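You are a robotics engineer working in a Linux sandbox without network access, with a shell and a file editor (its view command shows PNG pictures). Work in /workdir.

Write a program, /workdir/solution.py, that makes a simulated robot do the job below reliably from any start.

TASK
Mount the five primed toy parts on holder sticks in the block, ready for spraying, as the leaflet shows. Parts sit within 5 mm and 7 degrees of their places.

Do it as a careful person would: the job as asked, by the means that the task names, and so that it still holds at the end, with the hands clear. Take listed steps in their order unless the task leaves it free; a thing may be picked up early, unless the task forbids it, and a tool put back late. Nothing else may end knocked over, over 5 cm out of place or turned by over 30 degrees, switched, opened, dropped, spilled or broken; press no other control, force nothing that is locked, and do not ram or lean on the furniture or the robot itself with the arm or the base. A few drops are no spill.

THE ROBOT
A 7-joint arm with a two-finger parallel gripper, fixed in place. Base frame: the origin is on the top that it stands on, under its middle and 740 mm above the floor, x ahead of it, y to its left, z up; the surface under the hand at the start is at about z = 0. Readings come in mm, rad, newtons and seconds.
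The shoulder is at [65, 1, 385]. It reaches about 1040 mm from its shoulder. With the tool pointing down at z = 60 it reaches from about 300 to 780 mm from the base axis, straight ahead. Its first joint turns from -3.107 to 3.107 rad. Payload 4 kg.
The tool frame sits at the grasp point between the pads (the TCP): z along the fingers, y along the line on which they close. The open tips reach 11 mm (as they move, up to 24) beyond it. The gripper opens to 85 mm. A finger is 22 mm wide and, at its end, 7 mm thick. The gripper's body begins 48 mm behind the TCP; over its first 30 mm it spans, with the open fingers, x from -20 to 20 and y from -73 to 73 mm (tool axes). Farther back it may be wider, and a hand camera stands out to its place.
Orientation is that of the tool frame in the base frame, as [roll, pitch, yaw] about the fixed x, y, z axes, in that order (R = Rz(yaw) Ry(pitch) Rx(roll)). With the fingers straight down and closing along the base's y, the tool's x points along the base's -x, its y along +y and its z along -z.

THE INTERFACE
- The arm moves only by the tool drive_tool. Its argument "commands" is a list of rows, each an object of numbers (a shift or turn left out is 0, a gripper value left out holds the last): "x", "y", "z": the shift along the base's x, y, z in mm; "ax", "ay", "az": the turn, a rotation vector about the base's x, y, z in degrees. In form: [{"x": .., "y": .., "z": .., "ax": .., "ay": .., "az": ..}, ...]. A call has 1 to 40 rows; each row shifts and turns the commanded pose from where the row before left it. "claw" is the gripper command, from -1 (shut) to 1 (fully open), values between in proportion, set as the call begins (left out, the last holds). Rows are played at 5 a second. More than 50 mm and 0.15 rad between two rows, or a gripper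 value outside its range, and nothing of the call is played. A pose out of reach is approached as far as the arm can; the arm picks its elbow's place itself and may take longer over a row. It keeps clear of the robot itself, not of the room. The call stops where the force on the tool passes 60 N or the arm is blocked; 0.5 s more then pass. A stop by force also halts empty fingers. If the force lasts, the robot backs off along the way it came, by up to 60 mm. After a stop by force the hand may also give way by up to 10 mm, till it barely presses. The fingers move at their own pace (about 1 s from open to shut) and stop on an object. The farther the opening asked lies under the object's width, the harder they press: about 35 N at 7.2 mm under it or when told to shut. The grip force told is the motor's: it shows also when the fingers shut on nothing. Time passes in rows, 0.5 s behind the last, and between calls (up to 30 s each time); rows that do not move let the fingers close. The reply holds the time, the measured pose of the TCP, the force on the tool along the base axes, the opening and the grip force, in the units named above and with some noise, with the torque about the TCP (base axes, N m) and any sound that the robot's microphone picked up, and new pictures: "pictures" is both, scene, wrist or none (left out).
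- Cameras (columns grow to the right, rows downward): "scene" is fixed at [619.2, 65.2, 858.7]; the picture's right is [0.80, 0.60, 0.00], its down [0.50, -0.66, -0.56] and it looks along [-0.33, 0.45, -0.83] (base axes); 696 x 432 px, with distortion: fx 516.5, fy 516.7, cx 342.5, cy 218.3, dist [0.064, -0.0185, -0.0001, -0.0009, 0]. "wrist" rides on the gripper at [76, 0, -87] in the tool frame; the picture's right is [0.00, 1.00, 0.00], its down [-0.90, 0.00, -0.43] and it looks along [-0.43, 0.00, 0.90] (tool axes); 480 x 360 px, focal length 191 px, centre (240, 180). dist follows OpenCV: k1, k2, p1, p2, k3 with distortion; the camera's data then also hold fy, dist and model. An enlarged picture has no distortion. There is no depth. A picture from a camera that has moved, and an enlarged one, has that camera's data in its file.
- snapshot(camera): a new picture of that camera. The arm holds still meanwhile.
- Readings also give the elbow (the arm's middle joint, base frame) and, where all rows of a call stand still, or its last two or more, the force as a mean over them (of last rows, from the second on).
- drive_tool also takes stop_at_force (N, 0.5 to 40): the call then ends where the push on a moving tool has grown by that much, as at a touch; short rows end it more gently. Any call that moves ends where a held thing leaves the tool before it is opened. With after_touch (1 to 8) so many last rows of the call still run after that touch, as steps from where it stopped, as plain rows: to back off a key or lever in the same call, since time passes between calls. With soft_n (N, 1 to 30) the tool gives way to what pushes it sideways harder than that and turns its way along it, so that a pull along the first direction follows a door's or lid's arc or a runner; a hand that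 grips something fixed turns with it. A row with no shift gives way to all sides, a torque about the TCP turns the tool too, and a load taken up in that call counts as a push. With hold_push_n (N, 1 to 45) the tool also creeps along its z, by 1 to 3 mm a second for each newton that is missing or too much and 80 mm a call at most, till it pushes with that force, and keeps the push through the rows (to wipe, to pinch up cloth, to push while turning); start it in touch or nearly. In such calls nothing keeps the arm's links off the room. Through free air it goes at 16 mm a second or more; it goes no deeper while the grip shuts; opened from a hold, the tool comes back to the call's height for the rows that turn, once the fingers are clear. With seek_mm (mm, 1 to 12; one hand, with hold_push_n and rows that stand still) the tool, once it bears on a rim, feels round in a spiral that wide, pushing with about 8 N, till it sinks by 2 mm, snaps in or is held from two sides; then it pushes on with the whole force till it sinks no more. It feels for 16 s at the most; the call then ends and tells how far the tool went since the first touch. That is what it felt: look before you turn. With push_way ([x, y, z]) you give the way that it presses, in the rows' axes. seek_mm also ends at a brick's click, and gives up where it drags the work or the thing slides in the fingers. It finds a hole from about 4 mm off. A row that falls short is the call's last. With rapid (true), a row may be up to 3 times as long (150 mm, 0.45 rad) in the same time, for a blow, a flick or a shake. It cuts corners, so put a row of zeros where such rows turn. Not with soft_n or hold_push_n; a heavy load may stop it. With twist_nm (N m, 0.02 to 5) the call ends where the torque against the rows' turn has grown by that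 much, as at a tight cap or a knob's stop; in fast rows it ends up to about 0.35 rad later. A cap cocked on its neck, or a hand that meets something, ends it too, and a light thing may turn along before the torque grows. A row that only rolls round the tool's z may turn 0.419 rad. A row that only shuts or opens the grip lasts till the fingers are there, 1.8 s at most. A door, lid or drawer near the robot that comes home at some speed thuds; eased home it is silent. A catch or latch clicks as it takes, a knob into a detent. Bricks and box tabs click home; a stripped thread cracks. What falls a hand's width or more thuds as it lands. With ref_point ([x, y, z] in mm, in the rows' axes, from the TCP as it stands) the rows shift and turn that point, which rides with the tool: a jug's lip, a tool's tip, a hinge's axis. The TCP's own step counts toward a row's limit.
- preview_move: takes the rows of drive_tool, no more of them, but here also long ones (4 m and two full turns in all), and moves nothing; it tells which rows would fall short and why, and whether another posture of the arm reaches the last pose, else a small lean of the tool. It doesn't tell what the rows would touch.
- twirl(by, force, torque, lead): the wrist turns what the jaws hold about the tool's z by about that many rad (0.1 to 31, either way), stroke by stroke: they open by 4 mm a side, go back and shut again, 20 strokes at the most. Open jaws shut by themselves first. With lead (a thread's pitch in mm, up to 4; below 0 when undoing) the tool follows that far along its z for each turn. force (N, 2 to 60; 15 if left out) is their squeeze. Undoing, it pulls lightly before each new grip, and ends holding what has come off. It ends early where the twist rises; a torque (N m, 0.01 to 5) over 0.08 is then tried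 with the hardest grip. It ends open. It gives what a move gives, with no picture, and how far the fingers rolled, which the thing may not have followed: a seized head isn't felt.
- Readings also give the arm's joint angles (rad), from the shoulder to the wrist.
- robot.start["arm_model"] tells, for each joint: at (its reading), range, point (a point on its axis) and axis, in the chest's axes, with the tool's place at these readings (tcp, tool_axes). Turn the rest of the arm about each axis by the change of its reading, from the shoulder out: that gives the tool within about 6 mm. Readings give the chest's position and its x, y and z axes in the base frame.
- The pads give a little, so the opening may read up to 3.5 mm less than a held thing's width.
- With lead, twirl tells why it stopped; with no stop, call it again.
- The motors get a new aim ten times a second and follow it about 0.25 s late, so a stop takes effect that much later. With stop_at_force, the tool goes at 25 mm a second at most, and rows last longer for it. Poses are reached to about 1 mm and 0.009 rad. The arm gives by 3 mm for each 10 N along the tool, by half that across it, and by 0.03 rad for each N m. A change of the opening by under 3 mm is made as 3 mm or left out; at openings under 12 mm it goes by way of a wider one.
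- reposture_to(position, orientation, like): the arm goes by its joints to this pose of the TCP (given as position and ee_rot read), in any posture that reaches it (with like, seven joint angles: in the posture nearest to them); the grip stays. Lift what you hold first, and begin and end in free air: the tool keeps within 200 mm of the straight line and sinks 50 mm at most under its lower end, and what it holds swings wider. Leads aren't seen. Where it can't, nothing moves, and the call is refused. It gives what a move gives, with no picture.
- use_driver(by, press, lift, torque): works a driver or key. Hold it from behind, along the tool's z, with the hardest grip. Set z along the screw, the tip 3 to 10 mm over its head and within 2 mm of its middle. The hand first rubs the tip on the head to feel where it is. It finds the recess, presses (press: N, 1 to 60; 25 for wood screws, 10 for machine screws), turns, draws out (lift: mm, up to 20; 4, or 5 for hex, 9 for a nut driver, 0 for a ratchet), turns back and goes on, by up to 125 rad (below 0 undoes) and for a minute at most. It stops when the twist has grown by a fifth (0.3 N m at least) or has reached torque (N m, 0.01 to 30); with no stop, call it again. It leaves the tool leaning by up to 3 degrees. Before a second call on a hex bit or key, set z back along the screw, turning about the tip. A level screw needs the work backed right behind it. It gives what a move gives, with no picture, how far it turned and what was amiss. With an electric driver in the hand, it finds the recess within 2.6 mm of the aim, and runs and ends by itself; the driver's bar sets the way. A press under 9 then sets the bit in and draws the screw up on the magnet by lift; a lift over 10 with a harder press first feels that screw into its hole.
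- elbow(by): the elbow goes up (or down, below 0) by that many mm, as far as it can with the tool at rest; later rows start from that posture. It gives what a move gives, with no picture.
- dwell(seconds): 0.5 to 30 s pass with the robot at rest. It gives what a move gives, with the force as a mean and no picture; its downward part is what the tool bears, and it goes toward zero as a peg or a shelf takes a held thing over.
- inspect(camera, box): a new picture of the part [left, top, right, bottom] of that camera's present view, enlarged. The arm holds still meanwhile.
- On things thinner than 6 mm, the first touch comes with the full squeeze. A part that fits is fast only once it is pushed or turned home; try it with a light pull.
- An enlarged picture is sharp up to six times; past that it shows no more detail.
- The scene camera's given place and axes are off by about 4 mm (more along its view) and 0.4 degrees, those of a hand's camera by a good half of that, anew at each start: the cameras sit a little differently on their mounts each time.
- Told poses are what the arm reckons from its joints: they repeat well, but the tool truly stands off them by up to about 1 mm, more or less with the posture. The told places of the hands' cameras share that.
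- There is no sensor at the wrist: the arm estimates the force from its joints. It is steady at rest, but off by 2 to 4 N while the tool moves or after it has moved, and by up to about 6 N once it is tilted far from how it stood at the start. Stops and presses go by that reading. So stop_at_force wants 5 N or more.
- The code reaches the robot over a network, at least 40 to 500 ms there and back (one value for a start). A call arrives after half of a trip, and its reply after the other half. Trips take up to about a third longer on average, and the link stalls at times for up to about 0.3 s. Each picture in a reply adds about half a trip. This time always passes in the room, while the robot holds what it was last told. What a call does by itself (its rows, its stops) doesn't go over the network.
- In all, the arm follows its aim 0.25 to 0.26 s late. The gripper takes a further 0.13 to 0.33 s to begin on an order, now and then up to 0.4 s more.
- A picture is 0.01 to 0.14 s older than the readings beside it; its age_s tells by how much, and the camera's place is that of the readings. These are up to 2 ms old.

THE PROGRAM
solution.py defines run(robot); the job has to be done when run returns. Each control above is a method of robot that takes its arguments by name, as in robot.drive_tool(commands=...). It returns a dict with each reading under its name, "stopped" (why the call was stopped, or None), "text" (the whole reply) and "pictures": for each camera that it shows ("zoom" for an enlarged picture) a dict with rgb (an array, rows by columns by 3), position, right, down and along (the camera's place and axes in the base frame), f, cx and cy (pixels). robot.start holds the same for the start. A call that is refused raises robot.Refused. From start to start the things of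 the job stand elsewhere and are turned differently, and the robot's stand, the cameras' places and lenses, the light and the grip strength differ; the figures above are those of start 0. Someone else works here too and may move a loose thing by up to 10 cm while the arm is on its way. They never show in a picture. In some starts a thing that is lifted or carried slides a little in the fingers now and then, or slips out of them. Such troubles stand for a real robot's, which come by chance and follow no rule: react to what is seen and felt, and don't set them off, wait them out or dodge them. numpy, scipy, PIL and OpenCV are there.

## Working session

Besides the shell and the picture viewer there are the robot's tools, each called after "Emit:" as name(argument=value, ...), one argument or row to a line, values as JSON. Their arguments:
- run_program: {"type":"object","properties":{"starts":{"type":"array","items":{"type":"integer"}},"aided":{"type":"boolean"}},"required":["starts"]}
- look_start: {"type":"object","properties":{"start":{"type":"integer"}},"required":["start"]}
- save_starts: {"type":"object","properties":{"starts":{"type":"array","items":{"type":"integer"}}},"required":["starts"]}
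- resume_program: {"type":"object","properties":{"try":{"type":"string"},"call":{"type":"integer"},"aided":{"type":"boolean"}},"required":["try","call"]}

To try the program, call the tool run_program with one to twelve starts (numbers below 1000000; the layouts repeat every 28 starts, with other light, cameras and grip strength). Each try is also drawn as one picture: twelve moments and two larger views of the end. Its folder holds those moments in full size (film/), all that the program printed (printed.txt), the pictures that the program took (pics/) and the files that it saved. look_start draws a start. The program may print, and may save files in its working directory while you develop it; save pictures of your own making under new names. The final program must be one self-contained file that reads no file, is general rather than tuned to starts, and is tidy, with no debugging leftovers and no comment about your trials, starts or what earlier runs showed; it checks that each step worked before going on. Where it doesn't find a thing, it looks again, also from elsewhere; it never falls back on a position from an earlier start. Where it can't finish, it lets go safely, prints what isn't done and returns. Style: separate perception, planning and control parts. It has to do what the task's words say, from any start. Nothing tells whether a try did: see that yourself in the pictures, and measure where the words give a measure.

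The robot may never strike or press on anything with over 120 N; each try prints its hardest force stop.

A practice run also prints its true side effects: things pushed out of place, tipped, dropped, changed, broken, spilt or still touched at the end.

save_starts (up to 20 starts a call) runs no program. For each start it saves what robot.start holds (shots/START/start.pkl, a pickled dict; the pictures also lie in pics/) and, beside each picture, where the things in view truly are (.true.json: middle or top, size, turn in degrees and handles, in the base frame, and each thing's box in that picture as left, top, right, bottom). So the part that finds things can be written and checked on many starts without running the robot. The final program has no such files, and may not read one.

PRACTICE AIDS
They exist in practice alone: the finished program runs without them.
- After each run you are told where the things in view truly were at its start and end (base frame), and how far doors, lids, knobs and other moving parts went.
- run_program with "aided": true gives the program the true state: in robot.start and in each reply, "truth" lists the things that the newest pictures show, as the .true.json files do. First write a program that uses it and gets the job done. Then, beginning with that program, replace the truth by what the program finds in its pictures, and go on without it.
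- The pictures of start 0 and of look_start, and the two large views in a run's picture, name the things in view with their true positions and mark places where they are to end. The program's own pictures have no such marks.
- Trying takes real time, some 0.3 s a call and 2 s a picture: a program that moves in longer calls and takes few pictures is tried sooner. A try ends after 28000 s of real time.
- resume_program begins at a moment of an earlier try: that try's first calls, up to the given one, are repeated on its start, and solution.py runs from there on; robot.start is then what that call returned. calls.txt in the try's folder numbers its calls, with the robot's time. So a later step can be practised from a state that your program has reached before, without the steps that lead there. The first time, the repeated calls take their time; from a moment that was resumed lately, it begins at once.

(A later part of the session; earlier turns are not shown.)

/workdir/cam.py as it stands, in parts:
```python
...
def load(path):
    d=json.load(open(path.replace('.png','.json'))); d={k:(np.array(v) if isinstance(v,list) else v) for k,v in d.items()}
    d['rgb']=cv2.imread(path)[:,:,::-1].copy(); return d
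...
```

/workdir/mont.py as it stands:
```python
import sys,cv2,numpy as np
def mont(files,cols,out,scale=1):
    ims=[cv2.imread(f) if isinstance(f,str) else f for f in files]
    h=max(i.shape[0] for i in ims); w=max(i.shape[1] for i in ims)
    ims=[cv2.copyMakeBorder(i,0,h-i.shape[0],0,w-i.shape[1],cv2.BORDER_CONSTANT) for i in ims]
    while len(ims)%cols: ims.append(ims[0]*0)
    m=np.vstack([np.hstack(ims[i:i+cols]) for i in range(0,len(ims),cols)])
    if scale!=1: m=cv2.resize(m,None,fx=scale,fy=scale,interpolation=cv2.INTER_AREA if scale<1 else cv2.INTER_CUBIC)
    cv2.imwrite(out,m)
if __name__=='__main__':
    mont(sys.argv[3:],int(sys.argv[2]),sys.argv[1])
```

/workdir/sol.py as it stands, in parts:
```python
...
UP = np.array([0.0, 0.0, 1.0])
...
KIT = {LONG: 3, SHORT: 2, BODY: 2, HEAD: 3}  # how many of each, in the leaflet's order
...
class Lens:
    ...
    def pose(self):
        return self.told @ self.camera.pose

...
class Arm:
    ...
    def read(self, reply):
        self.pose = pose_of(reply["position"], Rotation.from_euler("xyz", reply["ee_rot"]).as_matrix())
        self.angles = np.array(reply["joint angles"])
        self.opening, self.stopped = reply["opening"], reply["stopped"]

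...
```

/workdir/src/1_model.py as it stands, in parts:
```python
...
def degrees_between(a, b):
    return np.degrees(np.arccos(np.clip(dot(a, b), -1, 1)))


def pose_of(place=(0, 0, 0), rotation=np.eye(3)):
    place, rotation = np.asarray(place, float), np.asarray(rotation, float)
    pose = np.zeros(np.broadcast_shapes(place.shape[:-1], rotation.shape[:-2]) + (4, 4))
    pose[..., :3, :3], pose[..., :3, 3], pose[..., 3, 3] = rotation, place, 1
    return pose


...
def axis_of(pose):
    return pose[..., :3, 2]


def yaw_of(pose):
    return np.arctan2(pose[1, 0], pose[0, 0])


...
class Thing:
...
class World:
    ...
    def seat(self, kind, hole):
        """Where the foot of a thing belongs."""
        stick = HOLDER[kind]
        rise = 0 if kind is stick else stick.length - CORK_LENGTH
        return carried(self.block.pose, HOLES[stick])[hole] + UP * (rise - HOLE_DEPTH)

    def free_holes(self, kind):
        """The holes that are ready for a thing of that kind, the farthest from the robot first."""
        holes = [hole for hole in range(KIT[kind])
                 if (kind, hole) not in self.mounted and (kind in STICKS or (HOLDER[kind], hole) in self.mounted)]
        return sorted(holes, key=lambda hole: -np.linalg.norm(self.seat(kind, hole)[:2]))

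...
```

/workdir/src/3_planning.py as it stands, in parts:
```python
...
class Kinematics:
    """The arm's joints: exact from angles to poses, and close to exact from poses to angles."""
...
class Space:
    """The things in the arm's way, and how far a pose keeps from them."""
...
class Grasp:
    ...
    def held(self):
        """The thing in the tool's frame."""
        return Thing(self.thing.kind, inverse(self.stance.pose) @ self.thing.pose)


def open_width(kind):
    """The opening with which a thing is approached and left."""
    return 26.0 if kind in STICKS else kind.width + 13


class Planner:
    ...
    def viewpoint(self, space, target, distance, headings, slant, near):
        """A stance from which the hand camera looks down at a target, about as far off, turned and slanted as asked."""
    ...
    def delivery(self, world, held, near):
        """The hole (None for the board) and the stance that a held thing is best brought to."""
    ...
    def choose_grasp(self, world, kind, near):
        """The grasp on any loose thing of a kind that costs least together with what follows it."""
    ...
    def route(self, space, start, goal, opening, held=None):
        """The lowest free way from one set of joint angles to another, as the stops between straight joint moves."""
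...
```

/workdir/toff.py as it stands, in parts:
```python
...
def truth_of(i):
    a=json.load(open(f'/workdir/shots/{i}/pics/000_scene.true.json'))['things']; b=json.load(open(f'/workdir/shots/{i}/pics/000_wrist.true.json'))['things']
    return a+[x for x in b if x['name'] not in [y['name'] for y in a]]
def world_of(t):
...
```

```bash
cd /workdir; cut -c1-260 runs/020_start16/log.txt | head -150
```

```text
    0 survey
    0 get_bearings
    5     find_board board@[393.  429.3   8.7]t0.2m0.72s0.9  o001_find_board
    8   travel cost 0.6 tilt 12 [ 0.75  0.83  0.01  0.76 -0.16  1.71  2.37]
    9     joint board@[380.7 429.8  12. ]t0.0m0.72s0.9 d[0. 0. 0.]0.0 | scene d[-3.4 -2.1  2.4]0.5 o002_joint
   15     find_leaflet leafl@[185.3 487.7  -0.5]t0.2m0.66s1.4  o003_find_leaflet
   21     find_block block@[350.7 432.7  52. ]t0.0m0.40s2.0  o004_find_block
   29   travel cost 0.1 tilt 12 [ 0.81  0.9   0.02  1.23 -0.19  1.18  2.41]
   36   travel cost 0.7 tilt 17 [ 0.75  0.57  0.03  1.72 -0.43  0.8  -1.58]
   41   travel cost 0.5 tilt 17 [ 1.    0.99 -0.03  0.86  0.06  1.59  0.1 ]
   47     find_block block@[352.2 433.   52. ]t0.0m0.35s3.0  o005_find_block
   47     joint block@[352.2 432.9  52. ]t0.0m0.61s3.0 d[ 0.  -0.1  0. ]0.0 | wrist d[ 0.3  1.4 -2.4]0.1 o006_joint
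   47     joint block@[352.2 432.9  52. ]t0.0m0.55s2.0 d[0. 0. 0.]0.0 | board@[382.8 431.6  12. ]t0.0m0.76s1.1 d[ 1.  -0.1  0. ]0.0 | scene d[-0.4  0.8 -2.3]0.2 o007_joint
   50    #16 drive_tool t55 [367.0, 471.1, 234.0] open 85.1 F [0.2, 2.2, 1.1]  
   53   travel cost 0.4 tilt 12 [ 1.15  0.44  0.02  1.46  0.21  1.16 -1.22]
   57     identify_stick short@[337.4 245.3  26. ]t89.7m0.44s4.0  o008_identify_stick
   58     identify_stick short@[433.1 245.1  25.1]t89.8m0.43s4.0  o009_identify_stick
   59     identify_stick short@[289.5 207.6  26.7]t91.0m0.42s4.0  o010_identify_stick
   60     identify_stick long @[385.2 207.3  26. ]t90.7m0.50s4.0  o011_identify_stick
   61     identify_stick long @[480.6 206.6  24.8]t89.0m0.49s3.5  o012_identify_stick
   69     identify_part head@[479.9 462.8  28.6]t0.0m0.69s5.2  o013_identify_part
   75     identify_part head@[377.  607.2  28.5]t0.0m0.66s5.0  o014_identify_part
   79     identify_part head@[271.3 696.2  28.1]t0.0m0.57s4.3  o015_identify_part
   83     identify_part body@[356.8 727.3  29.5]t0.0m0.71s3.7  o016_identify_part
   88     identify_part body@[252.9 423.5  29.2]t0.0m0.55s5.6  o017_identify_part
   88   stock ['long @[385.2 207.3  26. ]t90.7m0.50s4.0', 'long @[480.6 206.6  24.8]t89.0m0.49s3.5', 'short@[337.4 245.3  26. ]t89.7m0.44s4.0', 'short@[433.1 245.1  25.1]t89.8m0.43s4.0', 'body@[356.8 727.3  29.5]t0.0m0.71s3.7', 'head@[479.9 462.8  28.6]t0.0m0.
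   91   travel cost 0.5 tilt 27 [ 1.52  0.89  0.02  0.82  0.47  1.43 -1.58]
   95     identify_stick long @[480.5 206.6  24.9]t89.5m0.53s3.5  o018_identify_stick
   96     identify_stick short@[336.8 245.7  25.1]t89.9m0.47s4.0  o019_identify_stick
   97     identify_stick short@[432.7 245.1  24.5]t89.3m0.46s4.0  o020_identify_stick
   98     identify_stick long @[384.3 207.3  24.7]t89.5m0.48s4.0  o021_identify_stick
   99     identify_stick long @[288.5 208.   25.3]t90.0m0.48s4.0  o022_identify_stick
  107     identify_part head@[376.8 607.6  28.2]t0.0m0.65s6.0  o023_identify_part
  112     identify_part head@[479.8 462.8  28.6]t0.0m0.67s5.3  o024_identify_part
  117     identify_part head@[271.3 696.3  28.1]t0.0m0.66s3.7  o025_identify_part
  122     identify_part body@[356.6 727.7  29.2]t0.0m0.66s3.5  o026_identify_part
  127     identify_part body@[253.  423.5  29.3]t0.0m0.62s4.6  o027_identify_part
  127   stock ['long @[480.5 206.6  24.9]t89.5m0.53s3.5', 'long @[384.3 207.3  24.7]t89.5m0.48s4.0', 'long @[288.5 208.   25.3]t90.0m0.48s4.0', 'short@[336.8 245.7  25.1]t89.9m0.47s4.0', 'short@[432.7 245.1  24.5]t89.3m0.46s4.0', 'head@[479.8 462.8  28.6]t0.0m
  127 fetch long stick
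  133    #41 drive_tool t124 [239.1, 632.8, 334.6] open 25.8 F [1.6, 0.7, 2.4]  
  137   travel cost 1.2 tilt 40 [ 0.01  0.93 -0.01  1.94  1.86 -0.73 -0.4 ]
  139     follow long @[480.  207.1  23.6]t89.7m0.57s1.4 moved [-0.5  0.5 -1.3] 0.3deg per view [[0.56, 0.9], [0.58, 0.55]] o028_follow
  144    #53 drive_tool t144 [480.1, 205.9, 38.5] open 7.6 F [2.5, 1.7, -1.3]  
  149     find_held long @[479.8 206.8  89.3]t89.5m0.68s0.7 moved [-0.3 -0.3  1.6] 0.2deg per view [[0.55, 0.32], [0.81, 0.34]] o029_find_held
  149 mount 2 
  163   travel cost 0.9 tilt 50 [ 0.68  0.86 -0.02  2.   -1.83  0.75 -0.36]
  165     find_held long @[329.2 504.2 156.9]t0.6m0.74s0.8 moved [-0.4  0.2 -0.4] 0.7deg per view [[0.78, 0.35], [0.72, 0.46]] o030_find_held
  166     joint long @[329.  504.3 157. ]t0.7m0.77s0.8 d[ 0.  -0.1  0.1]0.2 | block@[351.8 433.3  51.8]t0.0m0.71s0.8 d[-0.4  0.5 -0.2]0.0 | scene d[-0.1 -0.2  0.1]0.0 o031_joint
  168     joint long @[330.8 503.8 134. ]t0.5m0.63s0.8 d[-0.5  0.8 -0.5]0.1 | block@[351.7 433.6  51.8]t0.0m0.75s0.7 d[-0.1  0.3  0.1]0.0 | scene d[ 0.  -0.4  0.2]0.0 o032_joint
  172   push True foot-seat [0.1 0.7 0.5] F [2.8, -0.7, 0.6]
  174     find_held long @[330.6 504.  103. ]t0.3m0.66s0.4 moved [ 0.3 -0.2  0.1] 0.3deg per view [[0.48, 0.16], [0.7, 0.24]] o033_find_held
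  175    #72 drive_tool t175 [333.4, 489.9, 104.5] open 25.5 F [2.8, -0.7, 0.7]  
  178     follow long @[330.3 503.9 101.8]t0.2m0.75s1.3 moved [-0.   0.1 -0.1] 0.2deg per view [[0.76, 0.78], [0.73, 0.48]] o034_follow
  178   book True [-0.   0.1 -0.1] 0.2
  178 PRINT Mounted a long stick.
  178 fetch long stick
  181    #76 drive_tool t180 [342.0, 444.0, 142.0] open 25.5 F [3.1, -0.3, -2.3]  
  187   travel cost 1.2 tilt 35 [ 0.05  0.85 -0.04  2.26  1.55 -0.58 -0.06]
  189     follow long @[384.3 207.6  24.7]t90.2m0.61s1.9 moved [ 0.   0.2 -0.1] 1.0deg per view [[0.53, 1.0], [0.69, 0.88]] o035_follow
  194    #89 drive_tool t205 [384.4, 203.0, 40.0] open 7.6 F [1.2, 0.2, 0.9]  
  199     find_held long @[384.1 206.6  90.6]t90.4m0.56s0.8 moved [ 0.2 -0.   0.7] 0.3deg per view [[0.36, 0.38], [0.72, 0.44]] o036_find_held
  199 mount 1 
  211   travel cost 1.0 tilt 55 [ 0.46  0.9  -0.02  2.   -1.52  0.93 -0.28]
  214     find_held long @[329.2 435.5 156.1]t0.4m0.71s0.7 moved [-0.3  0.3 -0.2] 0.3deg per view [[0.66, 0.38], [0.79, 0.28]] o037_find_held
  214     joint long @[329.1 435.8 156.3]t0.5m0.71s0.7 d[-0.1  0.2  0.1]0.1 | block@[351.7 433.7  51.6]t0.0m0.64s0.9 d[-0.   0.1 -0.2]0.0 | scene d[ 0.  -0.3  0.2]0.0 o038_joint
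  217     joint long @[329.6 433.8 134.9]t0.3m0.70s0.6 d[-0.1  0.4 -0.2]0.1 | block@[351.7 433.7  51.8]t0.0m0.65s1.0 d[0.  0.  0.2]0.0 | scene d[ 0.1 -0.5  0.1]0.0 o039_joint
  224   push True foot-seat [-0.3 -0.1  0.7] F [1.4, 0.1, 0.3]
  227     find_held long @[329.7 433.6 102.2]t0.7m0.67s0.3 moved [ 0.1  0.1 -0.8] 0.4deg per view [[0.64, 0.19], [0.5, 0.15]] o040_find_held
  231    #110 drive_tool t237 [335.3, 419.1, 107.5] open 25.5 F [1.2, 0.3, 0.3]  
  233     follow long @[329.8 433.6 102. ]t0.3m0.71s1.3 moved [ 0.1 -0.3  0.2] 0.3deg per view [[0.69, 0.78], [0.74, 0.53]] o041_follow
  233   book True [ 0.1 -0.3  0.2] 0.3
  233 PRINT Mounted a long stick.
  233 fetch long stick
  236    #114 drive_tool t242 [351.8, 373.3, 141.8] open 25.5 F [1.0, 1.5, -1.9]  
  241   travel cost 3.0 tilt 55 [-0.25  1.15 -0.04  2.41  1.56 -0.87  0.35]
  243     follow long @[288.  208.6  24.9]t89.6m0.64s1.2 moved [-0.5  0.6 -0.4] 0.5deg per view [[0.59, 0.72], [0.72, 0.48]] o042_follow
  249    #127 drive_tool t266 [290.2, 200.3, 39.7] open 8.0 F [2.5, -3.5, 0.3]  
  253     find_held long @[287.6 208.1  90.5]t89.7m0.68s0.7 moved [ 0.3 -0.3  0.9] 0.4deg per view [[0.45, 0.38], [0.94, 0.34]] o043_find_held
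  253 mount 0 
  260   travel cost 0.5 tilt 35 [1.35 0.64 0.03 2.23 1.63 0.53 0.47]
  264     find_held long @[327.8 364.4 155.9]t0.3m0.66s1.2 moved [ 0.   0.  -0.6] 0.4deg per view [[0.57, 0.39], [0.7, 0.86]] o044_find_held
  264     joint long @[328.1 364.5 155.7]t0.4m0.66s1.2 d[ 0.4  0.1 -0.1]0.1 | block@[352.3 433.3  51.8]t0.0m0.57s1.5 d[ 0.6 -0.4 -0. ]0.0 | scene d[0.3 0.1 0.3]0.0 o045_joint
  267     joint long @[329.7 363.7 134.7]t0.2m0.67s1.2 d[-0.2  0.1  0.3]0.1 | block@[352.3 433.4  51.8]t0.0m0.57s1.5 d[-0.1  0.1  0. ]0.0 | scene d[ 0.3 -0.   0.3]0.0 o046_joint
  274   push True foot-seat [0.2 0.5 1. ] F [2.3, 0.4, 0.8]
  276     find_held long @[329.3 363.6 103.4]t0.3m0.65s0.9 moved [-0.4 -0.3  0. ] 0.5deg per view [[0.64, 0.19], [0.64, 0.67]] o047_find_held
  278    #147 drive_tool t292 [315.8, 360.4, 111.9] open 25.5 F [2.3, 0.4, 0.8]  
  281     follow long @[329.  363.8 102.2]t0.1m0.69s1.6 moved [-0.7  0.2  0.4] 0.1deg per view [[0.67, 0.81], [0.7, 0.81]] o048_follow
  281   book True [-0.7  0.2  0.4] 0.1
  281 PRINT Mounted a long stick.
  281 fetch short stick
  288    #151 drive_tool t301 [281.6, 352.6, 160.4] open 25.5 F [1.9, 1.7, 0.9]  
  293   travel cost 2.2 tilt 50 [-0.04  1.05 -0.04  2.38  1.34 -0.87  0.39]
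  295     follow short@[336.1 246.2  24.2]t90.2m0.59s1.5 moved [-0.7  0.5 -1. ] 0.3deg per view [[0.61, 0.87], [0.58, 0.65]] o049_follow
  300    #163 drive_tool t319 [335.6, 233.4, 37.1] open 7.6 F [3.1, -0.2, 0.6]  
  304     find_held short@[335.8 245.8  91. ]t91.1m0.59s0.5 moved [-0.3  0.   1.9] 1.0deg per view [[0.45, 0.26], [0.76, 0.22]] o050_find_held
  304 mount 1 
  316   travel cost 1.2 tilt 41 [ 0.66  1.19  0.    0.97  2.55 -1.45  2.35]
  319     find_held short@[372.4 469.7 120.9]t1.3m0.51s0.4 moved [-2.   0.4 -0.2] 1.1deg per view [[0.55, 0.26], [0.43, 0.19]] o051_find_held
  319     joint short@[372.6 469.7 120.9]t1.2m0.51s0.5 d[ 0.1 -0.1 -0. ]0.1 | block@[352.2 433.3  51.4]t0.0m0.61s1.0 d[-0.  -0.1 -0.4]0.2 | scene d[0.1 0.4 0.1]0.0 o052_joint
  322     joint short@[374.2 467.7  96.3]t0.3m0.46s0.4 d[ 0.2  0.2 -0.4]0.1 | block@[352.1 433.4  51.5]t0.0m0.61s1.0 d[-0.1  0.1  0.1]0.0 | scene d[0.3 0.  0.2]0.0 o053_joint
  330   push True foot-seat [-0.5  0.4 -0.5] F [0.3, -2.3, 1.1]
  332     find_held short@[374.2 468.5  66.6]t0.1m0.19s0.1 moved [-0.   0.1  0.2] 0.3deg per view [[0.03, 0.02], [0.16, 0.08]] o054_find_held
  335    #184 drive_tool t350 [386.9, 463.9, 79.5] open 25.5 F [0.2, -2.4, 1.2]  
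  339     follow short@[373.4 468.9  63.2]t0.5m0.52s1.0 moved [-1.2  0.8 -0.3] 0.5deg per view [[0.58, 0.76], [0.32, 0.26]] o055_follow
  339   book True [-1.2  0.8 -0.3] 0.5
  339 PRINT Mounted a short stick.
  339 fetch short stick
  344    #188 drive_tool t358 [423.9, 449.8, 124.7] open 25.5 F [1.0, -0.4, -0.7]  
  348   travel cost 2.6 tilt 55 [-0.07  1.07 -0.02  2.06  1.64 -0.94 -0.01]
  351     follow short@[432.4 245.8  24.1]t89.8m0.63s0.9 moved [-0.3  0.6 -0.3] 0.8deg per view [[0.65, 0.78], [0.46, 0.16]] o056_follow
  356    #200 drive_tool t378 [432.8, 234.2, 36.7] open 7.6 F [3.7, -0.6, -0.8]  
  361     find_held short@[432.2 245.1  90. ]t89.5m0.54s0.4 moved [-0.1 -0.2  0.9] 0.2deg per view [[0.4, 0.23], [0.67, 0.22]] o057_find_held
  361 mount 0 
  373   travel cost 1.4 tilt 34 [ 0.6   1.02 -0.01  1.29  2.64 -1.24  2.46]
  376     find_held short@[372.2 399.4 123.7]t0.2m0.55s0.4 moved [-1.4  0.4 -1.2] 0.2deg per view [[0.54, 0.21], [0.45, 0.16]] o058_find_held
  376     joint short@[372.5 399.3 123.9]t0.6m0.56s0.4 d[ 0.6 -0.2  0.2]0.4 | block@[352.2 433.2  51.3]t0.1m0.56s1.0 d[ 0.1 -0.1 -0.2]0.1 | scene d[0.4 0.3 0.2]0.0 o059_joint
  379     joint short@[373.6 397.8  95.7]t0.2m0.46s0.4 d[0.1 0.3 0.5]0.2 | block@[352.1 433.6  51.3]t0.1m0.60s1.0 d[-0.1  0.4  0. ]0.0 | scene d[ 0.5 -0.1  0.3]0.0 o060_joint
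  386   push True foot-seat [ 0.1  0.2 -1.1] F [0.4, -1.2, -0.5]
  388     find_held short@[373.8 398.7  69. ]t0.2m0.00s0.0 moved [-0.   0.   0.2] 0.0deg per view [[0.0, 0.02], [0.0, 0.0]] o061_find_held
  390    #221 drive_tool t409 [386.0, 394.0, 80.8] open 25.5 F [0.4, -1.2, -0.5]  
  393     follow short@[373.6 398.4  63.4]t0.1m0.62s0.8 moved [-0.1  0.   0.1] 0.1deg per view [[0.62, 0.76], [0.0, 0.0]] o062_follow
  393   book True [-0.1  0.   0.1] 0.1
  393 PRINT Mounted a short stick.
  393 fetch body
  395    #225 drive_tool t414 [418.9, 382.0, 130.0] open 53.6 F [-1.0, 0.0, -1.1]  
  401   travel cost 0.8 tilt 20 [ 1.3   1.25  0.41  0.81  2.56 -0.81  0.42]
  404     follow body@[356.4 728.1  28.9]t0.1m0.73s2.0 moved [-0.2  0.4 -0.3] 0.1deg per view [[0.69, 1.0], [0.76, 0.99]] o063_follow
  404     identify_part body@[356.4 728.1  28.9]t0.0m0.73s2.0  o064_identify_part
  410    #240 drive_tool t438 [355.4, 724.1, 40.2] open 40.7 F [1.3, 1.7, 0.8]  
  415     find_held body@[355.5 727.6  93.9]t0.7m0.69s0.9 moved [-0.4 -0.3 -0.4] 0.3deg per view [[0.6, 0.65], [0.9, 0.28]] o065_find_held
  415 mount 1 
  423   travel cost 0.7 tilt 20 [ 1.    0.99  0.42  1.16  2.48 -1.33  2.41]
  427     find_held body@[375.3 471.  158.4]t0.6m0.55s1.0 moved [-0.9  0.4 -0.7] 0.4deg per view [[0.6, 0.72], [0.43, 0.26]] o066_find_held
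  427     joint body@[375.3 471.2 158.4]t0.6m0.62s1.0 d[0.  0.2 0. ]0.2 | block@[352.5 433.1  51. ]t0.1m0.62s1.0 d[ 0.4 -0.5 -0.4]0.1 | scene d[0.2 1.1 0.1]0.0 | short@[374.4 468.2  63. ]t0.7m0.49s1.5 d[ 0.9 -0.7 -0.2]0.2 o067_joint
  430     joint body@[374.9 468.2 133.1]t0.5m0.59s0.9 d[0.5 0.1 0.5]0.2 | block@[352.5 433.5  51.3]t0.1m0.64s1.0 d[-0.1  0.4  0.3]0.0 | scene d[0.3 0.6 0. ]0.0 | short@[374.4 468.4  63.1]t0.6m0.50s1.2 d[0.1 0.2 0.1]0.1 o068_joint
  437   push True foot-seat [0.1 0.5 0.7] F [-0.7, 0.5, 0.1]
  439     find_held body@[374.1 468.9 109.6]t0.3m0.75s0.9 moved [-0.8  0.1  0.2] 0.1deg per view [[0.68, 0.6], [0.88, 0.29]] o069_find_held
  441    #260 drive_tool t465 [379.2, 467.4, 121.2] open 54.3 F [-1.7, 0.0, 1.3]  
  443     follow body@[374.5 468.5 108.5]t0.5m0.70s2.0 moved [-0.3  0.2  0.4] 0.5deg per view [[0.65, 1.0], [0.76, 1.0]] o070_follow
  443   book True [-0.3  0.2  0.4] 0.5
  443 PRINT Mounted a body.
  443 fetch body
  445    #264 drive_tool t469 [378.6, 467.1, 181.1] open 54.3 F [0.3, -1.7, 0.3]  
  451   travel cost 0.9 tilt 0 [ 1.12  0.81 -0.03  1.8   0.04  0.53  1.44]
  454     follow body@[252.8 423.7  29.1]t0.3m0.72s1.8 moved [-0.2  0.3 -0.2] 0.3deg per view [[0.76, 1.0], [0.48, 1.0]] o071_follow
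  454     identify_part body@[252.8 423.7  29.1]t0.0m0.72s1.8  o072_identify_part
  461    #278 drive_tool t494 [252.6, 423.5, 38.2] open 40.3 F [0.4, 0.4, 0.7]  
  466     find_held body@[252.7 423.2  94. ]t0.1m0.63s1.2 moved [-0.2 -0.5 -0.2] 0.2deg per view [[0.65, 0.74], [0.6, 0.51]] o073_find_held
  466 mount 0 
  472   travel cost 0.5 tilt 0 [ 0.9   0.73 -0.01  1.61  0.01  0.8   0.65]
```

```bash
cd /workdir; cut -c1-230 runs/020_start16/log.txt | tail -n +151 | grep -v "joint\|travel" | tail -50; ls runs/020_start16 | head -20; ls runs; du -sh runs; df -h /workdir | tail -1; cat toff.py; cat viz.py
```

```text
  531   book True [0.1 1.1 1.1] 0.3
  531 PRINT Mounted a head.
  531 fetch head
  533    #338 drive_tool t565 [332.4, 495.8, 216.4] open 58.1 F [2.0, 0.2, 0.4]  
  537     follow head@[376.3 607.8  27.9]t0.1m0.76s2.0 moved [-0.4  0.2 -0.3] 0.1deg per view [[0.75, 1.0], [0.76, 1.0]] o087_follow
  537     identify_part head@[376.3 607.8  27.9]t0.0m0.75s2.0  o088_identify_part
  543    #350 drive_tool t582 [376.5, 605.9, 39.0] open 43.7 F [1.8, -1.1, 0.3]  
  548     find_held head@[376.3 607.7  92.9]t0.3m0.69s1.2 moved [-0.7  0.1 -0.1] 0.1deg per view [[0.63, 0.84], [0.83, 0.4]] o089_find_held
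  548 mount 1 
  556     find_held head@[328.3 434.  201.2]t0.1m0.59s1.1 moved [-0.2  0.   0.8] 0.2deg per view [[0.54, 0.8], [0.72, 0.34]] o090_find_held
  566   push True foot-seat [0.4 0.1 0.4] F [2.7, 0.3, 1.1]
  569     find_held head@[330.  433.6 146.2]t0.5m0.70s1.1 moved [-0.2 -0.4  0. ] 0.3deg per view [[0.67, 0.77], [0.78, 0.33]] o093_find_held
  572    #371 drive_tool t606 [330.5, 431.4, 156.7] open 58.5 F [2.4, -0.3, -0.2]  
  574     follow head@[330.2 432.6 146.4]t0.3m0.75s1.8 moved [ 0.4 -1.3  1.2] 0.3deg per view [[0.8, 1.0], [0.68, 0.83]] o094_follow
  574   book True [ 0.4 -1.3  1.2] 0.3
  574 PRINT Mounted a head.
  574 fetch head
  576    #375 drive_tool t610 [329.1, 420.3, 215.7] open 58.5 F [0.1, 1.3, 0.5]  
  581     follow head@[271.  696.6  27.7]t0.0m0.75s2.0 moved [-0.3  0.3 -0.4] 0.0deg per view [[0.8, 1.0], [0.7, 1.0]] o095_follow
  581     identify_part head@[271.  696.6  27.7]t0.0m0.75s2.0  o096_identify_part
  587    #387 drive_tool t627 [270.6, 695.4, 38.8] open 44.1 F [0.7, -0.2, 1.0]  
  592     find_held head@[270.3 695.8  92.9]t0.0m0.71s1.3 moved [-1.  -0.  -0.3] 0.1deg per view [[0.67, 0.85], [0.78, 0.41]] o097_find_held
  593 mount 0 
  602     find_held head@[328.  365.2 200.5]t0.4m0.62s1.2 moved [-0.   0.2  0.4] 0.2deg per view [[0.55, 0.81], [0.8, 0.34]] o098_find_held
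  611   push True foot-seat [-0.4  0.5 -0.1] F [0.4, 0.1, 2.0]
  614     find_held head@[328.9 363.  145.8]t0.2m0.64s1.1 moved [ 0.1 -0.5  0.1] 0.0deg per view [[0.64, 0.83], [0.65, 0.31]] o101_find_held
  619    #408 drive_tool t653 [329.3, 361.6, 156.6] open 58.9 F [0.4, 0.1, 1.0]  
  621     follow head@[328.8 363.3 146.1]t0.2m0.66s1.9 moved [-0.4  0.3  0.8] 0.2deg per view [[0.78, 1.0], [0.54, 0.91]] o102_follow
  621   book True [-0.4  0.3  0.8] 0.2
  621 PRINT Mounted a head.
  621 survey
  622    #412 drive_tool t657 [329.2, 361.0, 216.2] open 58.5 F [1.7, -1.4, 0.9]  
  630     follow long @[326.8 508.  101.1]t0.1m0.52s0.1 moved [-3.5  4.4 -0. ] 0.1deg per view [[0.02, 0.8], [0.14, 0.82]] o103_follow
  630     follow long @[325.6 437.5 101.2]t0.1m0.53s0.1 moved [-4.1  3.9  0. ] 0.1deg per view [[0.01, 0.77], [0.12, 0.8]] o104_follow
  630     follow long @[326.9 365.4 101.3]t0.0m0.57s0.4 moved [-2.2  1.8 -0. ] 0.0deg per view [[-0.02, 0.8], [0.24, 0.81]] o105_follow
  630     follow short@[370.5 472.9  63.1]t0.2m0.68s0.2 moved [-3.5  4.7  0. ] 0.2deg per view [[0.06, 0.8], [0.17, 0.76]] o106_follow
  630     follow short@[368.4 391.9  64.9]t0.7m0.34s0.3 moved [-5.  -6.3  1.8] 0.7deg per view [[-0.0, 0.83], [0.12, 0.76]] o107_follow
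  630     follow body@[374.4 468.  109.2]t0.4m0.79s2.0 moved [ 0.3 -0.2  1.1] 0.4deg per view [[0.77, 1.0], [0.8, 1.0]] o108_follow
  630   book True [ 0.3 -0.2  1.1] 0.4
  630     follow body@[373.7 397.3 109.3]t0.3m0.72s2.0 moved [ 0.3 -1.   1.2] 0.3deg per view [[0.67, 1.0], [0.78, 1.0]] o109_follow
  630   book True [ 0.3 -1.   1.2] 0.3
  630     follow head@[331.1 503.3 146.7]t0.3m0.73s2.0 moved [ 0.8 -0.3  1.6] 0.3deg per view [[0.75, 1.0], [0.71, 1.0]] o110_follow
  630   book True [ 0.8 -0.3  1.6] 0.3
  630     follow head@[330.5 432.8 146.6]t0.2m0.68s2.0 moved [ 0.8 -0.8  1.4] 0.2deg per view [[0.76, 1.0], [0.6, 1.0]] o111_follow
  630   book True [ 0.8 -0.8  1.4] 0.2
  630     follow head@[329.2 363.1 146.4]t0.2m0.60s2.0 moved [ 0.  -0.5  1.1] 0.2deg per view [[0.72, 1.0], [0.49, 1.0]] o112_follow
  630   book True [ 0.  -0.5  1.1] 0.2
  631   stock [] [('long ', 2), ('long ', 1), ('long ', 0), ('short', 1), ('short', 0), ('body', 1), ('body', 0), ('head', 2), ('head', 1), ('head', 0)]
  631 wind_up
  631 PRINT All five parts are mounted.
calls.txt
film
film.png
log.txt
o001_find_board.jpg
o002_joint.jpg
o003_find_leaflet.jpg
o004_find_block.jpg
o005_find_block.jpg
o006_joint.jpg
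o007_joint.jpg
o008_identify_stick.jpg
o009_identify_stick.jpg
o010_identify_stick.jpg
o011_identify_stick.jpg
o012_identify_stick.jpg
o013_identify_part.jpg
o014_identify_part.jpg
o015_identify_part.jpg
o016_identify_part.jpg
003_start27
004_start27
005_start16
006_start16
007_start16
008_start16
009_start16
010_start16
011_start16
012_start16
013_start16
014_start26
014_start3
015_start12
015_start27
015_start6
015_start8
016_start27
016_start6
017_start16
018_start16
019_start16
020_start16
553M	runs
/dev/vda        252G  2.0G   80G   3% /
import json,pickle,time,sys,numpy as np
from sol import *
np.set_printoptions(precision=2,suppress=True,linewidth=170)
NAMES={'long holder stick':LONG,'short holder stick':SHORT,'primed toy head':HEAD,'primed toy body':BODY}
def truth_of(i):
    a=json.load(open(f'/workdir/shots/{i}/pics/000_scene.true.json'))['things']; b=json.load(open(f'/workdir/shots/{i}/pics/000_wrist.true.json'))['things']
    return a+[x for x in b if x['name'] not in [y['name'] for y in a]]
def world_of(t):
    g=lambda n:[x for x in t if n in x['name']]
    L=sorted(g('long'),key=lambda x:0); ya=np.radians(L[0]['yaw']-90); d=np.array([np.cos(ya),np.sin(ya),0])
    c=np.mean([x['centre'] for x in L],0)+210*d; c[2]=12
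    w=World(Thing(BOARD,pose_of(c,yawed(ya))))
    w.rack_known=True
    b=g('block')[0]; w.block=Thing(BLOCK,pose_of(np.add(b['centre'],[0,0,20]),yawed(np.radians(b['yaw']))))
    if g('leaflet'):
        l=g('leaflet')[0]; R=yawed(np.radians(l['yaw'])); w.leaflet=Thing(LEAFLET,pose_of(np.array(l['centre'])*[1,1,0]-R[:,1]*96.5,R))
    else:
        R=yawed(ya); w.leaflet=Thing(LEAFLET,pose_of(c*[1,1,0]+R[:,1]*205,R))
    sad=[]
    for x in t:
        k=NAMES.get(x['name'])
        if k in STICKS:
            w.loose.append(Thing(k,pose_of(np.array(x['centre'])+d*k.length/2,aligning(UP,-d))))
            for h in (10.5,k.length-25.5):
                for s in (-6,6): sad.append([*(place_of(w.loose[-1].pose)-d*h+np.cross(UP,d)*s-UP*5.5),5.5])
        elif k:
            ax=UP if not x['tilt'] else turn([0,np.radians(x['tilt']),0])@UP
            w.loose.append(Thing(k,pose_of(np.array(x['centre'])-ax*k.length/2,aligning(UP,ax))))
    return w
if __name__=='__main__':
  for i in map(int,sys.argv[1:]):
    s=pickle.load(open(f'shots/{i}/start.pkl','rb')); K=Kinematics(s); P=Planner(K,s['pictures']['scene']['position']); w=world_of(truth_of(i)); q=np.array(s['joint angles'])
    t0=time.time(); out=[]
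    for kind,n in KIT.items():
        for hole in sorted(range(n),key=lambda h:-np.linalg.norm(w.seat(kind,h)[:2])):
            res=[]
            for th in [t for t in w.loose if t.kind is kind]:
                gs=P.grasps(w,th,q)
                res.append((*P.best_pair(gs,lambda g:P.mounting(w,kind,hole,g.in_hand,g.stance.angles,[th])),th,len(gs)))
            c,g,m,th,ng=min(res,key=lambda r:r[0])
            if g: out.append(f"{kind.name[0].upper()}{c:.1f}({degrees_between(axis_of(g.stance.pose),-UP):.0f}/{degrees_between(axis_of(m.pose),-UP):.0f})"); q=m.angles
            else: out.append(f'{kind.name[0].upper()}-FAIL{ng}{th.middle.round()}')
            w.loose.remove(th); w.mounted[kind,hole]=Thing(kind,pose_of(w.seat(kind,hole)))
    print(i,f'{time.time()-t0:.0f}s',' '.join(out),flush=True)
import cv2,numpy as np,json,pickle
import sol
from sol import *
from mont import mont
np.set_printoptions(precision=2,suppress=True,linewidth=170)
def pic(path):
    d=json.load(open(path.replace('.png','.json'))); d={k:(np.array(v) if isinstance(v,list) else v) for k,v in d.items()}
    d['rgb']=cv2.imread(path)[:,:,::-1].copy(); return d
def draw(view,things,rgb=None,scale=1,balls=(),crop=None):
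    if rgb is None: rgb=view.rgb
    im=cv2.resize(rgb[:,:,::-1],None,fx=scale,fy=scale,interpolation=cv2.INTER_CUBIC).copy()
    allp=[]
    for t in things:
        p,tg=outline(t.kind,t.pose,view); s=view.sees(p,balls); u=(view.project(p)+.5)*scale-.5
        allp.append(u)
        for x,ok in zip(u,s):
            if abs(x).max()<1e4: cv2.circle(im,tuple(int(round(v*8)) for v in x),8,(0,255,0) if ok else (0,0,255),-1,cv2.LINE_AA,3)
        x=u.min(0)
        if abs(x).max()<1e4: cv2.putText(im,f'{t.kind.name[:2]}{t.match:.2f}',(int(x[0]),int(x[1])-3),0,.4,(255,0,0),1)
    if crop is not None:
        u=np.vstack(allp); a=np.maximum(u.min(0)-crop,0).astype(int); b=(u.max(0)+crop).astype(int); im=im[a[1]:b[1],a[0]:b[0]]
    return im
_init=View.__init__
def _keep(self,picture,*a,**k):
    _init(self,picture,*a,**k); self.rgb=picture['rgb']; self.picture=picture
View.__init__=_keep
def load_log(path):
    log=pickle.load(open(path+'/log.pkl','rb')); cams={'scene':Camera('scene'),'wrist':Camera('wrist')}
    for e in log:
        e['view']=View(e['picture'],cams[e['cam']],[Box(*b) for b in e['blinds']])
    return log,cams

def pack(v): return dict(picture=v.picture,cam=(v.camera.name,v.camera.pose),blinds=[(b.frame,b.low,b.high) for b in v.blinds])
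def unpack(d): return View(d['picture'],Camera(*d['cam']),[Box(*b) for b in d['blinds']])
KINDS={k.name:k for k in KIT}
```

```bash
cd /workdir; python3 - <<'EOF'
s=open('toff.py').read()
s=s[:s.index("if __name__")]+'''if __name__=='__main__':
  for i in map(int,sys.argv[1:]):
    s=pickle.load(open(f'shots/{i}/start.pkl','rb')); K=Kinematics(s); P=Planner(K,s['pictures']['scene']['position']); w=world_of(truth_of(i)); q=np.array(s['joint angles'])
    t0=time.time(); out=[]
    q=P.viewpoint(Space(w),w.board.middle,450,yaw_of(w.board.pose)+np.array([0,np.pi]),0,q).angles
    for trip in range(14):
        at={t.kind for t in w.loose}; kind=next((k for k in KIT if k in at and w.free_holes(k)),None)
        if not kind: break
        g=P.choose_grasp(w,kind,q)
        if not g:
            out.append(f'{kind.name[0].upper()}-NOGRASP'); w.loose.remove(next(t for t in w.loose if t.kind is kind)); continue
        r1=P.route(Space(w),q,g.stance.angles,open_width(kind))
        w.loose.remove(g.thing); held=g.held
        hole,st=P.delivery(w,held,g.stance.angles)
        r2=P.route(Space(w),g.stance.angles,st.angles,kind.width,held)
        out.append(f"{kind.name[0].upper()}{hole if hole is not None else 'SET'}:{g.stance.cost:.1f}+{st.cost:.1f}({degrees_between(axis_of(g.stance.pose),-UP):.0f}/{degrees_between(axis_of(st.pose),-UP):.0f})"+('' if r1 else ' NOR1')+('' if r2 else ' NOR2'))
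        q=st.angles
        if hole is None: w.loose.append(Thing(kind,st.pose@held.pose))
        else: w.mounted[kind,hole]=Thing(kind,pose_of(w.seat(kind,hole)))
    print(i,f'{time.time()-t0:.0f}s',' '.join(out),flush=True)
'''
open('toff.py','w').write(s)
EOF
export OMP_NUM_THREADS=1 OPENBLAS_NUM_THREADS=1; (python3 toff.py $(seq 0 13) > my/plan_a.txt 2>&1 &) ; timeout 560 python3 toff.py $(seq 14 27) > my/plan_b.txt 2>&1; cat my/plan_a.txt my/plan_b.txt
```

```text
0 21s L0:1.2+1.0(30/60) L1:2.7+0.6(60/30) L2:7.1+0.6(66/25) S0:1.7+1.3(50/40) S1:4.2+1.1(65/25) B0:0.4+0.2(0/0) NOR1 B1:0.4+1.0(30/30) H0:0.4+0.5(20/20) H1:0.4+0.8(0/0) H2:0.2+0.3(10/10)
1 21s L0:0.9+1.0(35/55) L1:0.7+1.0(35/55) L2:1.2+0.7(45/45) S0:1.3+1.3(50/40) S1:1.6+1.2(50/40) B0:0.6+0.4(20/20) B1:0.3+0.7(20/20) H0:0.3+0.1(10/10) H1:0.4+0.4(0/0) H2:1.4+0.8(40/40)
2 18s L2:1.0+0.8(35/55) L1:0.7+0.7(40/50) L0:0.9+1.2(25/65) S1:0.9+1.8(30/60) S0:1.4+1.7(35/55) B1:0.7+0.1(0/0) B0:0.9+1.2(40/40) H2:0.2+0.1(0/0) H1:0.3+0.4(0/0) H0:1.7+0.9(50/50)
3 17s L0:1.4+2.0(15/75) L1:3.7+1.9(15/75) L-NOGRASP S0:3.1+4.4(20/70) NOR1 S1:4.2+3.2(17/75) B0:0.5+0.9(10/10) B1:0.6+1.1(40/65) H0:0.2+0.2(10/10) H1:0.2+0.9(10/10)
4 27s L2:1.0+1.0(40/50) L1:1.0+0.8(35/55) L0:2.3+0.5(60/30) S1:2.5+0.9(65/25) S0:2.6+0.9(60/30) B1:0.4+0.4(10/10) B0:0.3+0.8(0/0) H2:0.2+0.2(10/10) H1:0.3+0.3(10/10) H0:0.5+0.4(20/20)
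5 33s L2:0.9+0.9(35/55) L1:0.7+0.8(40/50) L0:2.8+0.6(65/25) S1:2.7+1.0(65/25) S0:3.0+0.8(65/25) B1:0.5+0.9(30/30) B0:1.2+1.5(50/50) H2:0.4+0.3(20/20) H1:0.5+0.9(20/20) H0:0.7+0.5(30/30)
6 28s L0:1.1+1.2(25/65) L1:1.0+2.6(15/75) L2:2.8+2.6(17/75) S0:1.9+3.4(30/60) S1:2.0+4.0(25/65) B0:0.2+0.1(10/10) B1:0.2+1.0(10/10) H0:0.2+0.2(0/0) H1:0.3+0.3(10/10) H2:2.1+0.8(10/45)
7 26s L2:0.6+0.8(35/55) L1:0.9+0.9(35/55) L0:0.8+0.9(40/50) S1:2.1+0.9(55/35) S0:1.0+3.3(35/55) B1:0.4+0.7(0/0) B0:0.3+1.1(10/10) H2:0.2+0.1(0/0) H1:0.2+0.2(0/0) H0:0.5+0.4(20/20)
8 21s L0:0.9+1.0(35/55) L1:1.0+0.9(40/50) L2:1.3+0.5(50/40) S0:1.2+1.3(45/45) S1:2.0+1.2(50/40) B0:0.4+0.8(10/10) B1:0.2+1.0(10/10) H0:0.3+0.2(10/10) H1:0.4+0.6(20/20) HSET:0.7+3.3(40/40) H2:1.8+1.6(50/64)
9 17s L0:1.3+1.0(30/60) L1:1.2+0.6(45/45) L2:2.9+0.5(65/25) S0:1.1+1.6(35/55) S1:2.6+1.2(65/25) B0:0.1+0.5(10/10) B1:0.4+1.0(10/10) H0:0.3+0.6(20/20) H1:0.2+0.9(0/0) H2:0.4+0.2(10/10)
10 28s L2:0.7+1.0(40/50) L1:1.1+0.8(45/45) L0:0.9+1.0(45/45) S1:2.4+1.0(65/25) S0:1.7+2.5(50/40) B1:0.3+0.8(30/30) B0:0.8+0.6(0/0) H2:0.1+0.1(0/0) H1:0.4+0.5(20/20) H0:0.9+1.0(30/30)
11 22s L2:1.0+0.9(35/55) L1:0.7+0.7(40/50) L0:1.0+0.7(45/45) S1:2.1+1.4(30/60) S0:2.3+0.9(35/55) B1:0.4+0.8(30/30) B0:0.3+1.0(30/30) H2:0.7+0.2(10/10) H1:0.4+0.8(20/20) H0:0.8+0.5(30/30)
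14 19s L2:1.0+0.8(35/55) L1:0.7+0.7(40/50) L0:1.1+1.7(15/75) S1:1.5+1.5(40/50) S0:1.2+1.5(45/45) B1:0.6+0.3(10/10) B0:0.8+1.0(40/40) H2:0.5+0.5(20/20) H1:0.6+0.5(10/10) H0:0.8+0.5(20/20)
15 16s L2:1.2+1.0(35/55) L1:1.7+0.6(55/35) L0:5.6+0.6(60/30) S1:2.0+1.2(50/40) S0:2.9+0.9(65/25) B1:0.4+0.2(20/20) B0:0.4+0.9(0/0) H2:0.2+0.1(10/10) H1:0.3+0.4(10/10) H0:0.5+0.6(20/20)
16 22s L2:1.0+1.0(35/55) L1:0.9+0.9(40/50) L0:2.2+0.5(60/30) S1:1.9+1.2(50/40) S0:2.1+1.1(55/35) B1:0.8+0.3(30/30) B0:0.9+0.4(0/0) H2:0.1+0.1(10/10) H1:0.2+0.3(10/10) H0:0.3+0.4(10/10)
17 23s L2:1.0+0.9(35/55) L1:0.9+0.9(40/50) L0:2.5+0.5(60/30) S1:1.9+1.1(50/40) S0:2.2+1.3(55/35) B1:0.7+0.1(0/0) B0:0.1+0.7(0/0) H2:0.1+0.1(10/10) H1:0.2+0.3(10/10) H0:0.4+0.6(20/20)
18 18s L0:0.6+1.0(30/60) L1:0.9+1.0(25/65) L2:0.7+0.6(40/50) S0:0.9+1.3(45/45) S1:1.3+1.0(45/45) B0:0.3+0.4(30/30) B1:0.3+0.6(20/20) H0:0.1+0.5(0/0) H1:0.2+0.4(10/10) H2:0.7+0.3(10/10)
19 19s L2:1.3+0.7(40/50) L1:1.3+0.6(50/40) L0:5.2+0.6(57/35) S1:2.3+1.0(60/30) S0:2.8+1.1(65/25) B1:0.3+0.5(10/10) B0:0.5+1.1(0/0) H2:0.4+0.6(0/0) H1:0.1+0.3(0/0) H0:0.4+0.6(20/20)
20 25s L2:1.2+0.8(35/55) L1:2.7+0.6(65/25) L0:4.6+3.2(22/75) S1:1.5+2.4(25/65) S0:4.0+2.3(21/70) B1:0.6+1.0(10/10) B0:0.8+1.2(30/30) H2:0.5+0.3(10/10) H1:0.8+0.9(30/30) H0:1.1+1.1(40/40)
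21 20s L2:1.2+1.0(30/60) L1:1.8+0.9(55/35) L0:5.1+0.9(60/30) S1:1.8+1.7(30/60) S0:3.3+2.8(65/25) B1:0.3+0.2(0/0) B0:0.1+0.9(0/0) H2:0.2+0.2(10/10) H1:0.3+0.4(10/10) H0:0.5+0.5(10/10)
22 22s L0:0.6+1.1(25/65) L1:0.9+0.9(35/55) L2:2.5+0.5(60/30) S0:1.9+1.2(55/35) S1:2.2+1.2(55/35) B0:0.2+0.5(10/10) B1:0.7+1.2(30/30) H0:0.2+0.2(10/10) H1:0.2+0.7(10/10) H2:0.2+0.1(10/10)
23 22s L2:0.9+1.0(35/55) L1:0.9+1.0(35/55) L0:2.0+0.5(55/35) S1:2.1+0.9(45/45) S0:1.8+1.3(50/40) B1:0.3+0.5(20/20) B0:0.4+1.0(30/30) H2:0.4+0.3(20/20) H1:0.6+0.6(10/10) H0:0.7+0.2(10/10)
24 16s L2:0.9+1.0(30/60) L1:0.8+0.7(40/50) L0:1.3+1.3(25/65) S1:1.5+1.3(50/40) S0:1.6+1.0(50/40) B1:0.3+0.2(30/30) B0:0.5+0.4(30/30) H2:0.7+0.4(10/10) H1:0.5+0.6(10/10) H-NOGRASP
25 26s L0:0.9+0.8(35/55) L1:0.7+1.0(35/55) L2:2.8+0.9(41/50) S0:2.1+1.1(55/35) S1:2.5+1.0(65/25) B0:0.3+0.2(20/20) B1:1.0+1.4(40/40) H0:0.6+0.2(10/10) H1:0.2+0.3(10/10) H2:0.4+0.4(20/20)
26 16s L2:1.0+0.9(35/55) L1:1.0+0.9(40/50) L0:2.1+0.5(55/35) S1:1.6+1.3(45/45) S0:2.1+1.0(55/35) B1:0.2+0.1(10/10) B0:0.2+1.0(0/0) H2:0.2+0.1(10/10) H1:0.3+0.4(10/10) H0:5.5+3.6(50/83)
27 21s L0:1.0+0.7(35/55) L1:0.6+0.9(30/60) L2:1.7+0.5(50/40) S0:0.9+1.7(35/55) S1:1.8+1.1(50/40) B0:0.1+0.1(10/10) B1:0.1+1.1(0/0) H0:0.2+0.2(10/10) H1:0.2+0.8(10/10) HSET:1.5+1.6(40/40) H2:0.9+4.4(20/92)
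```

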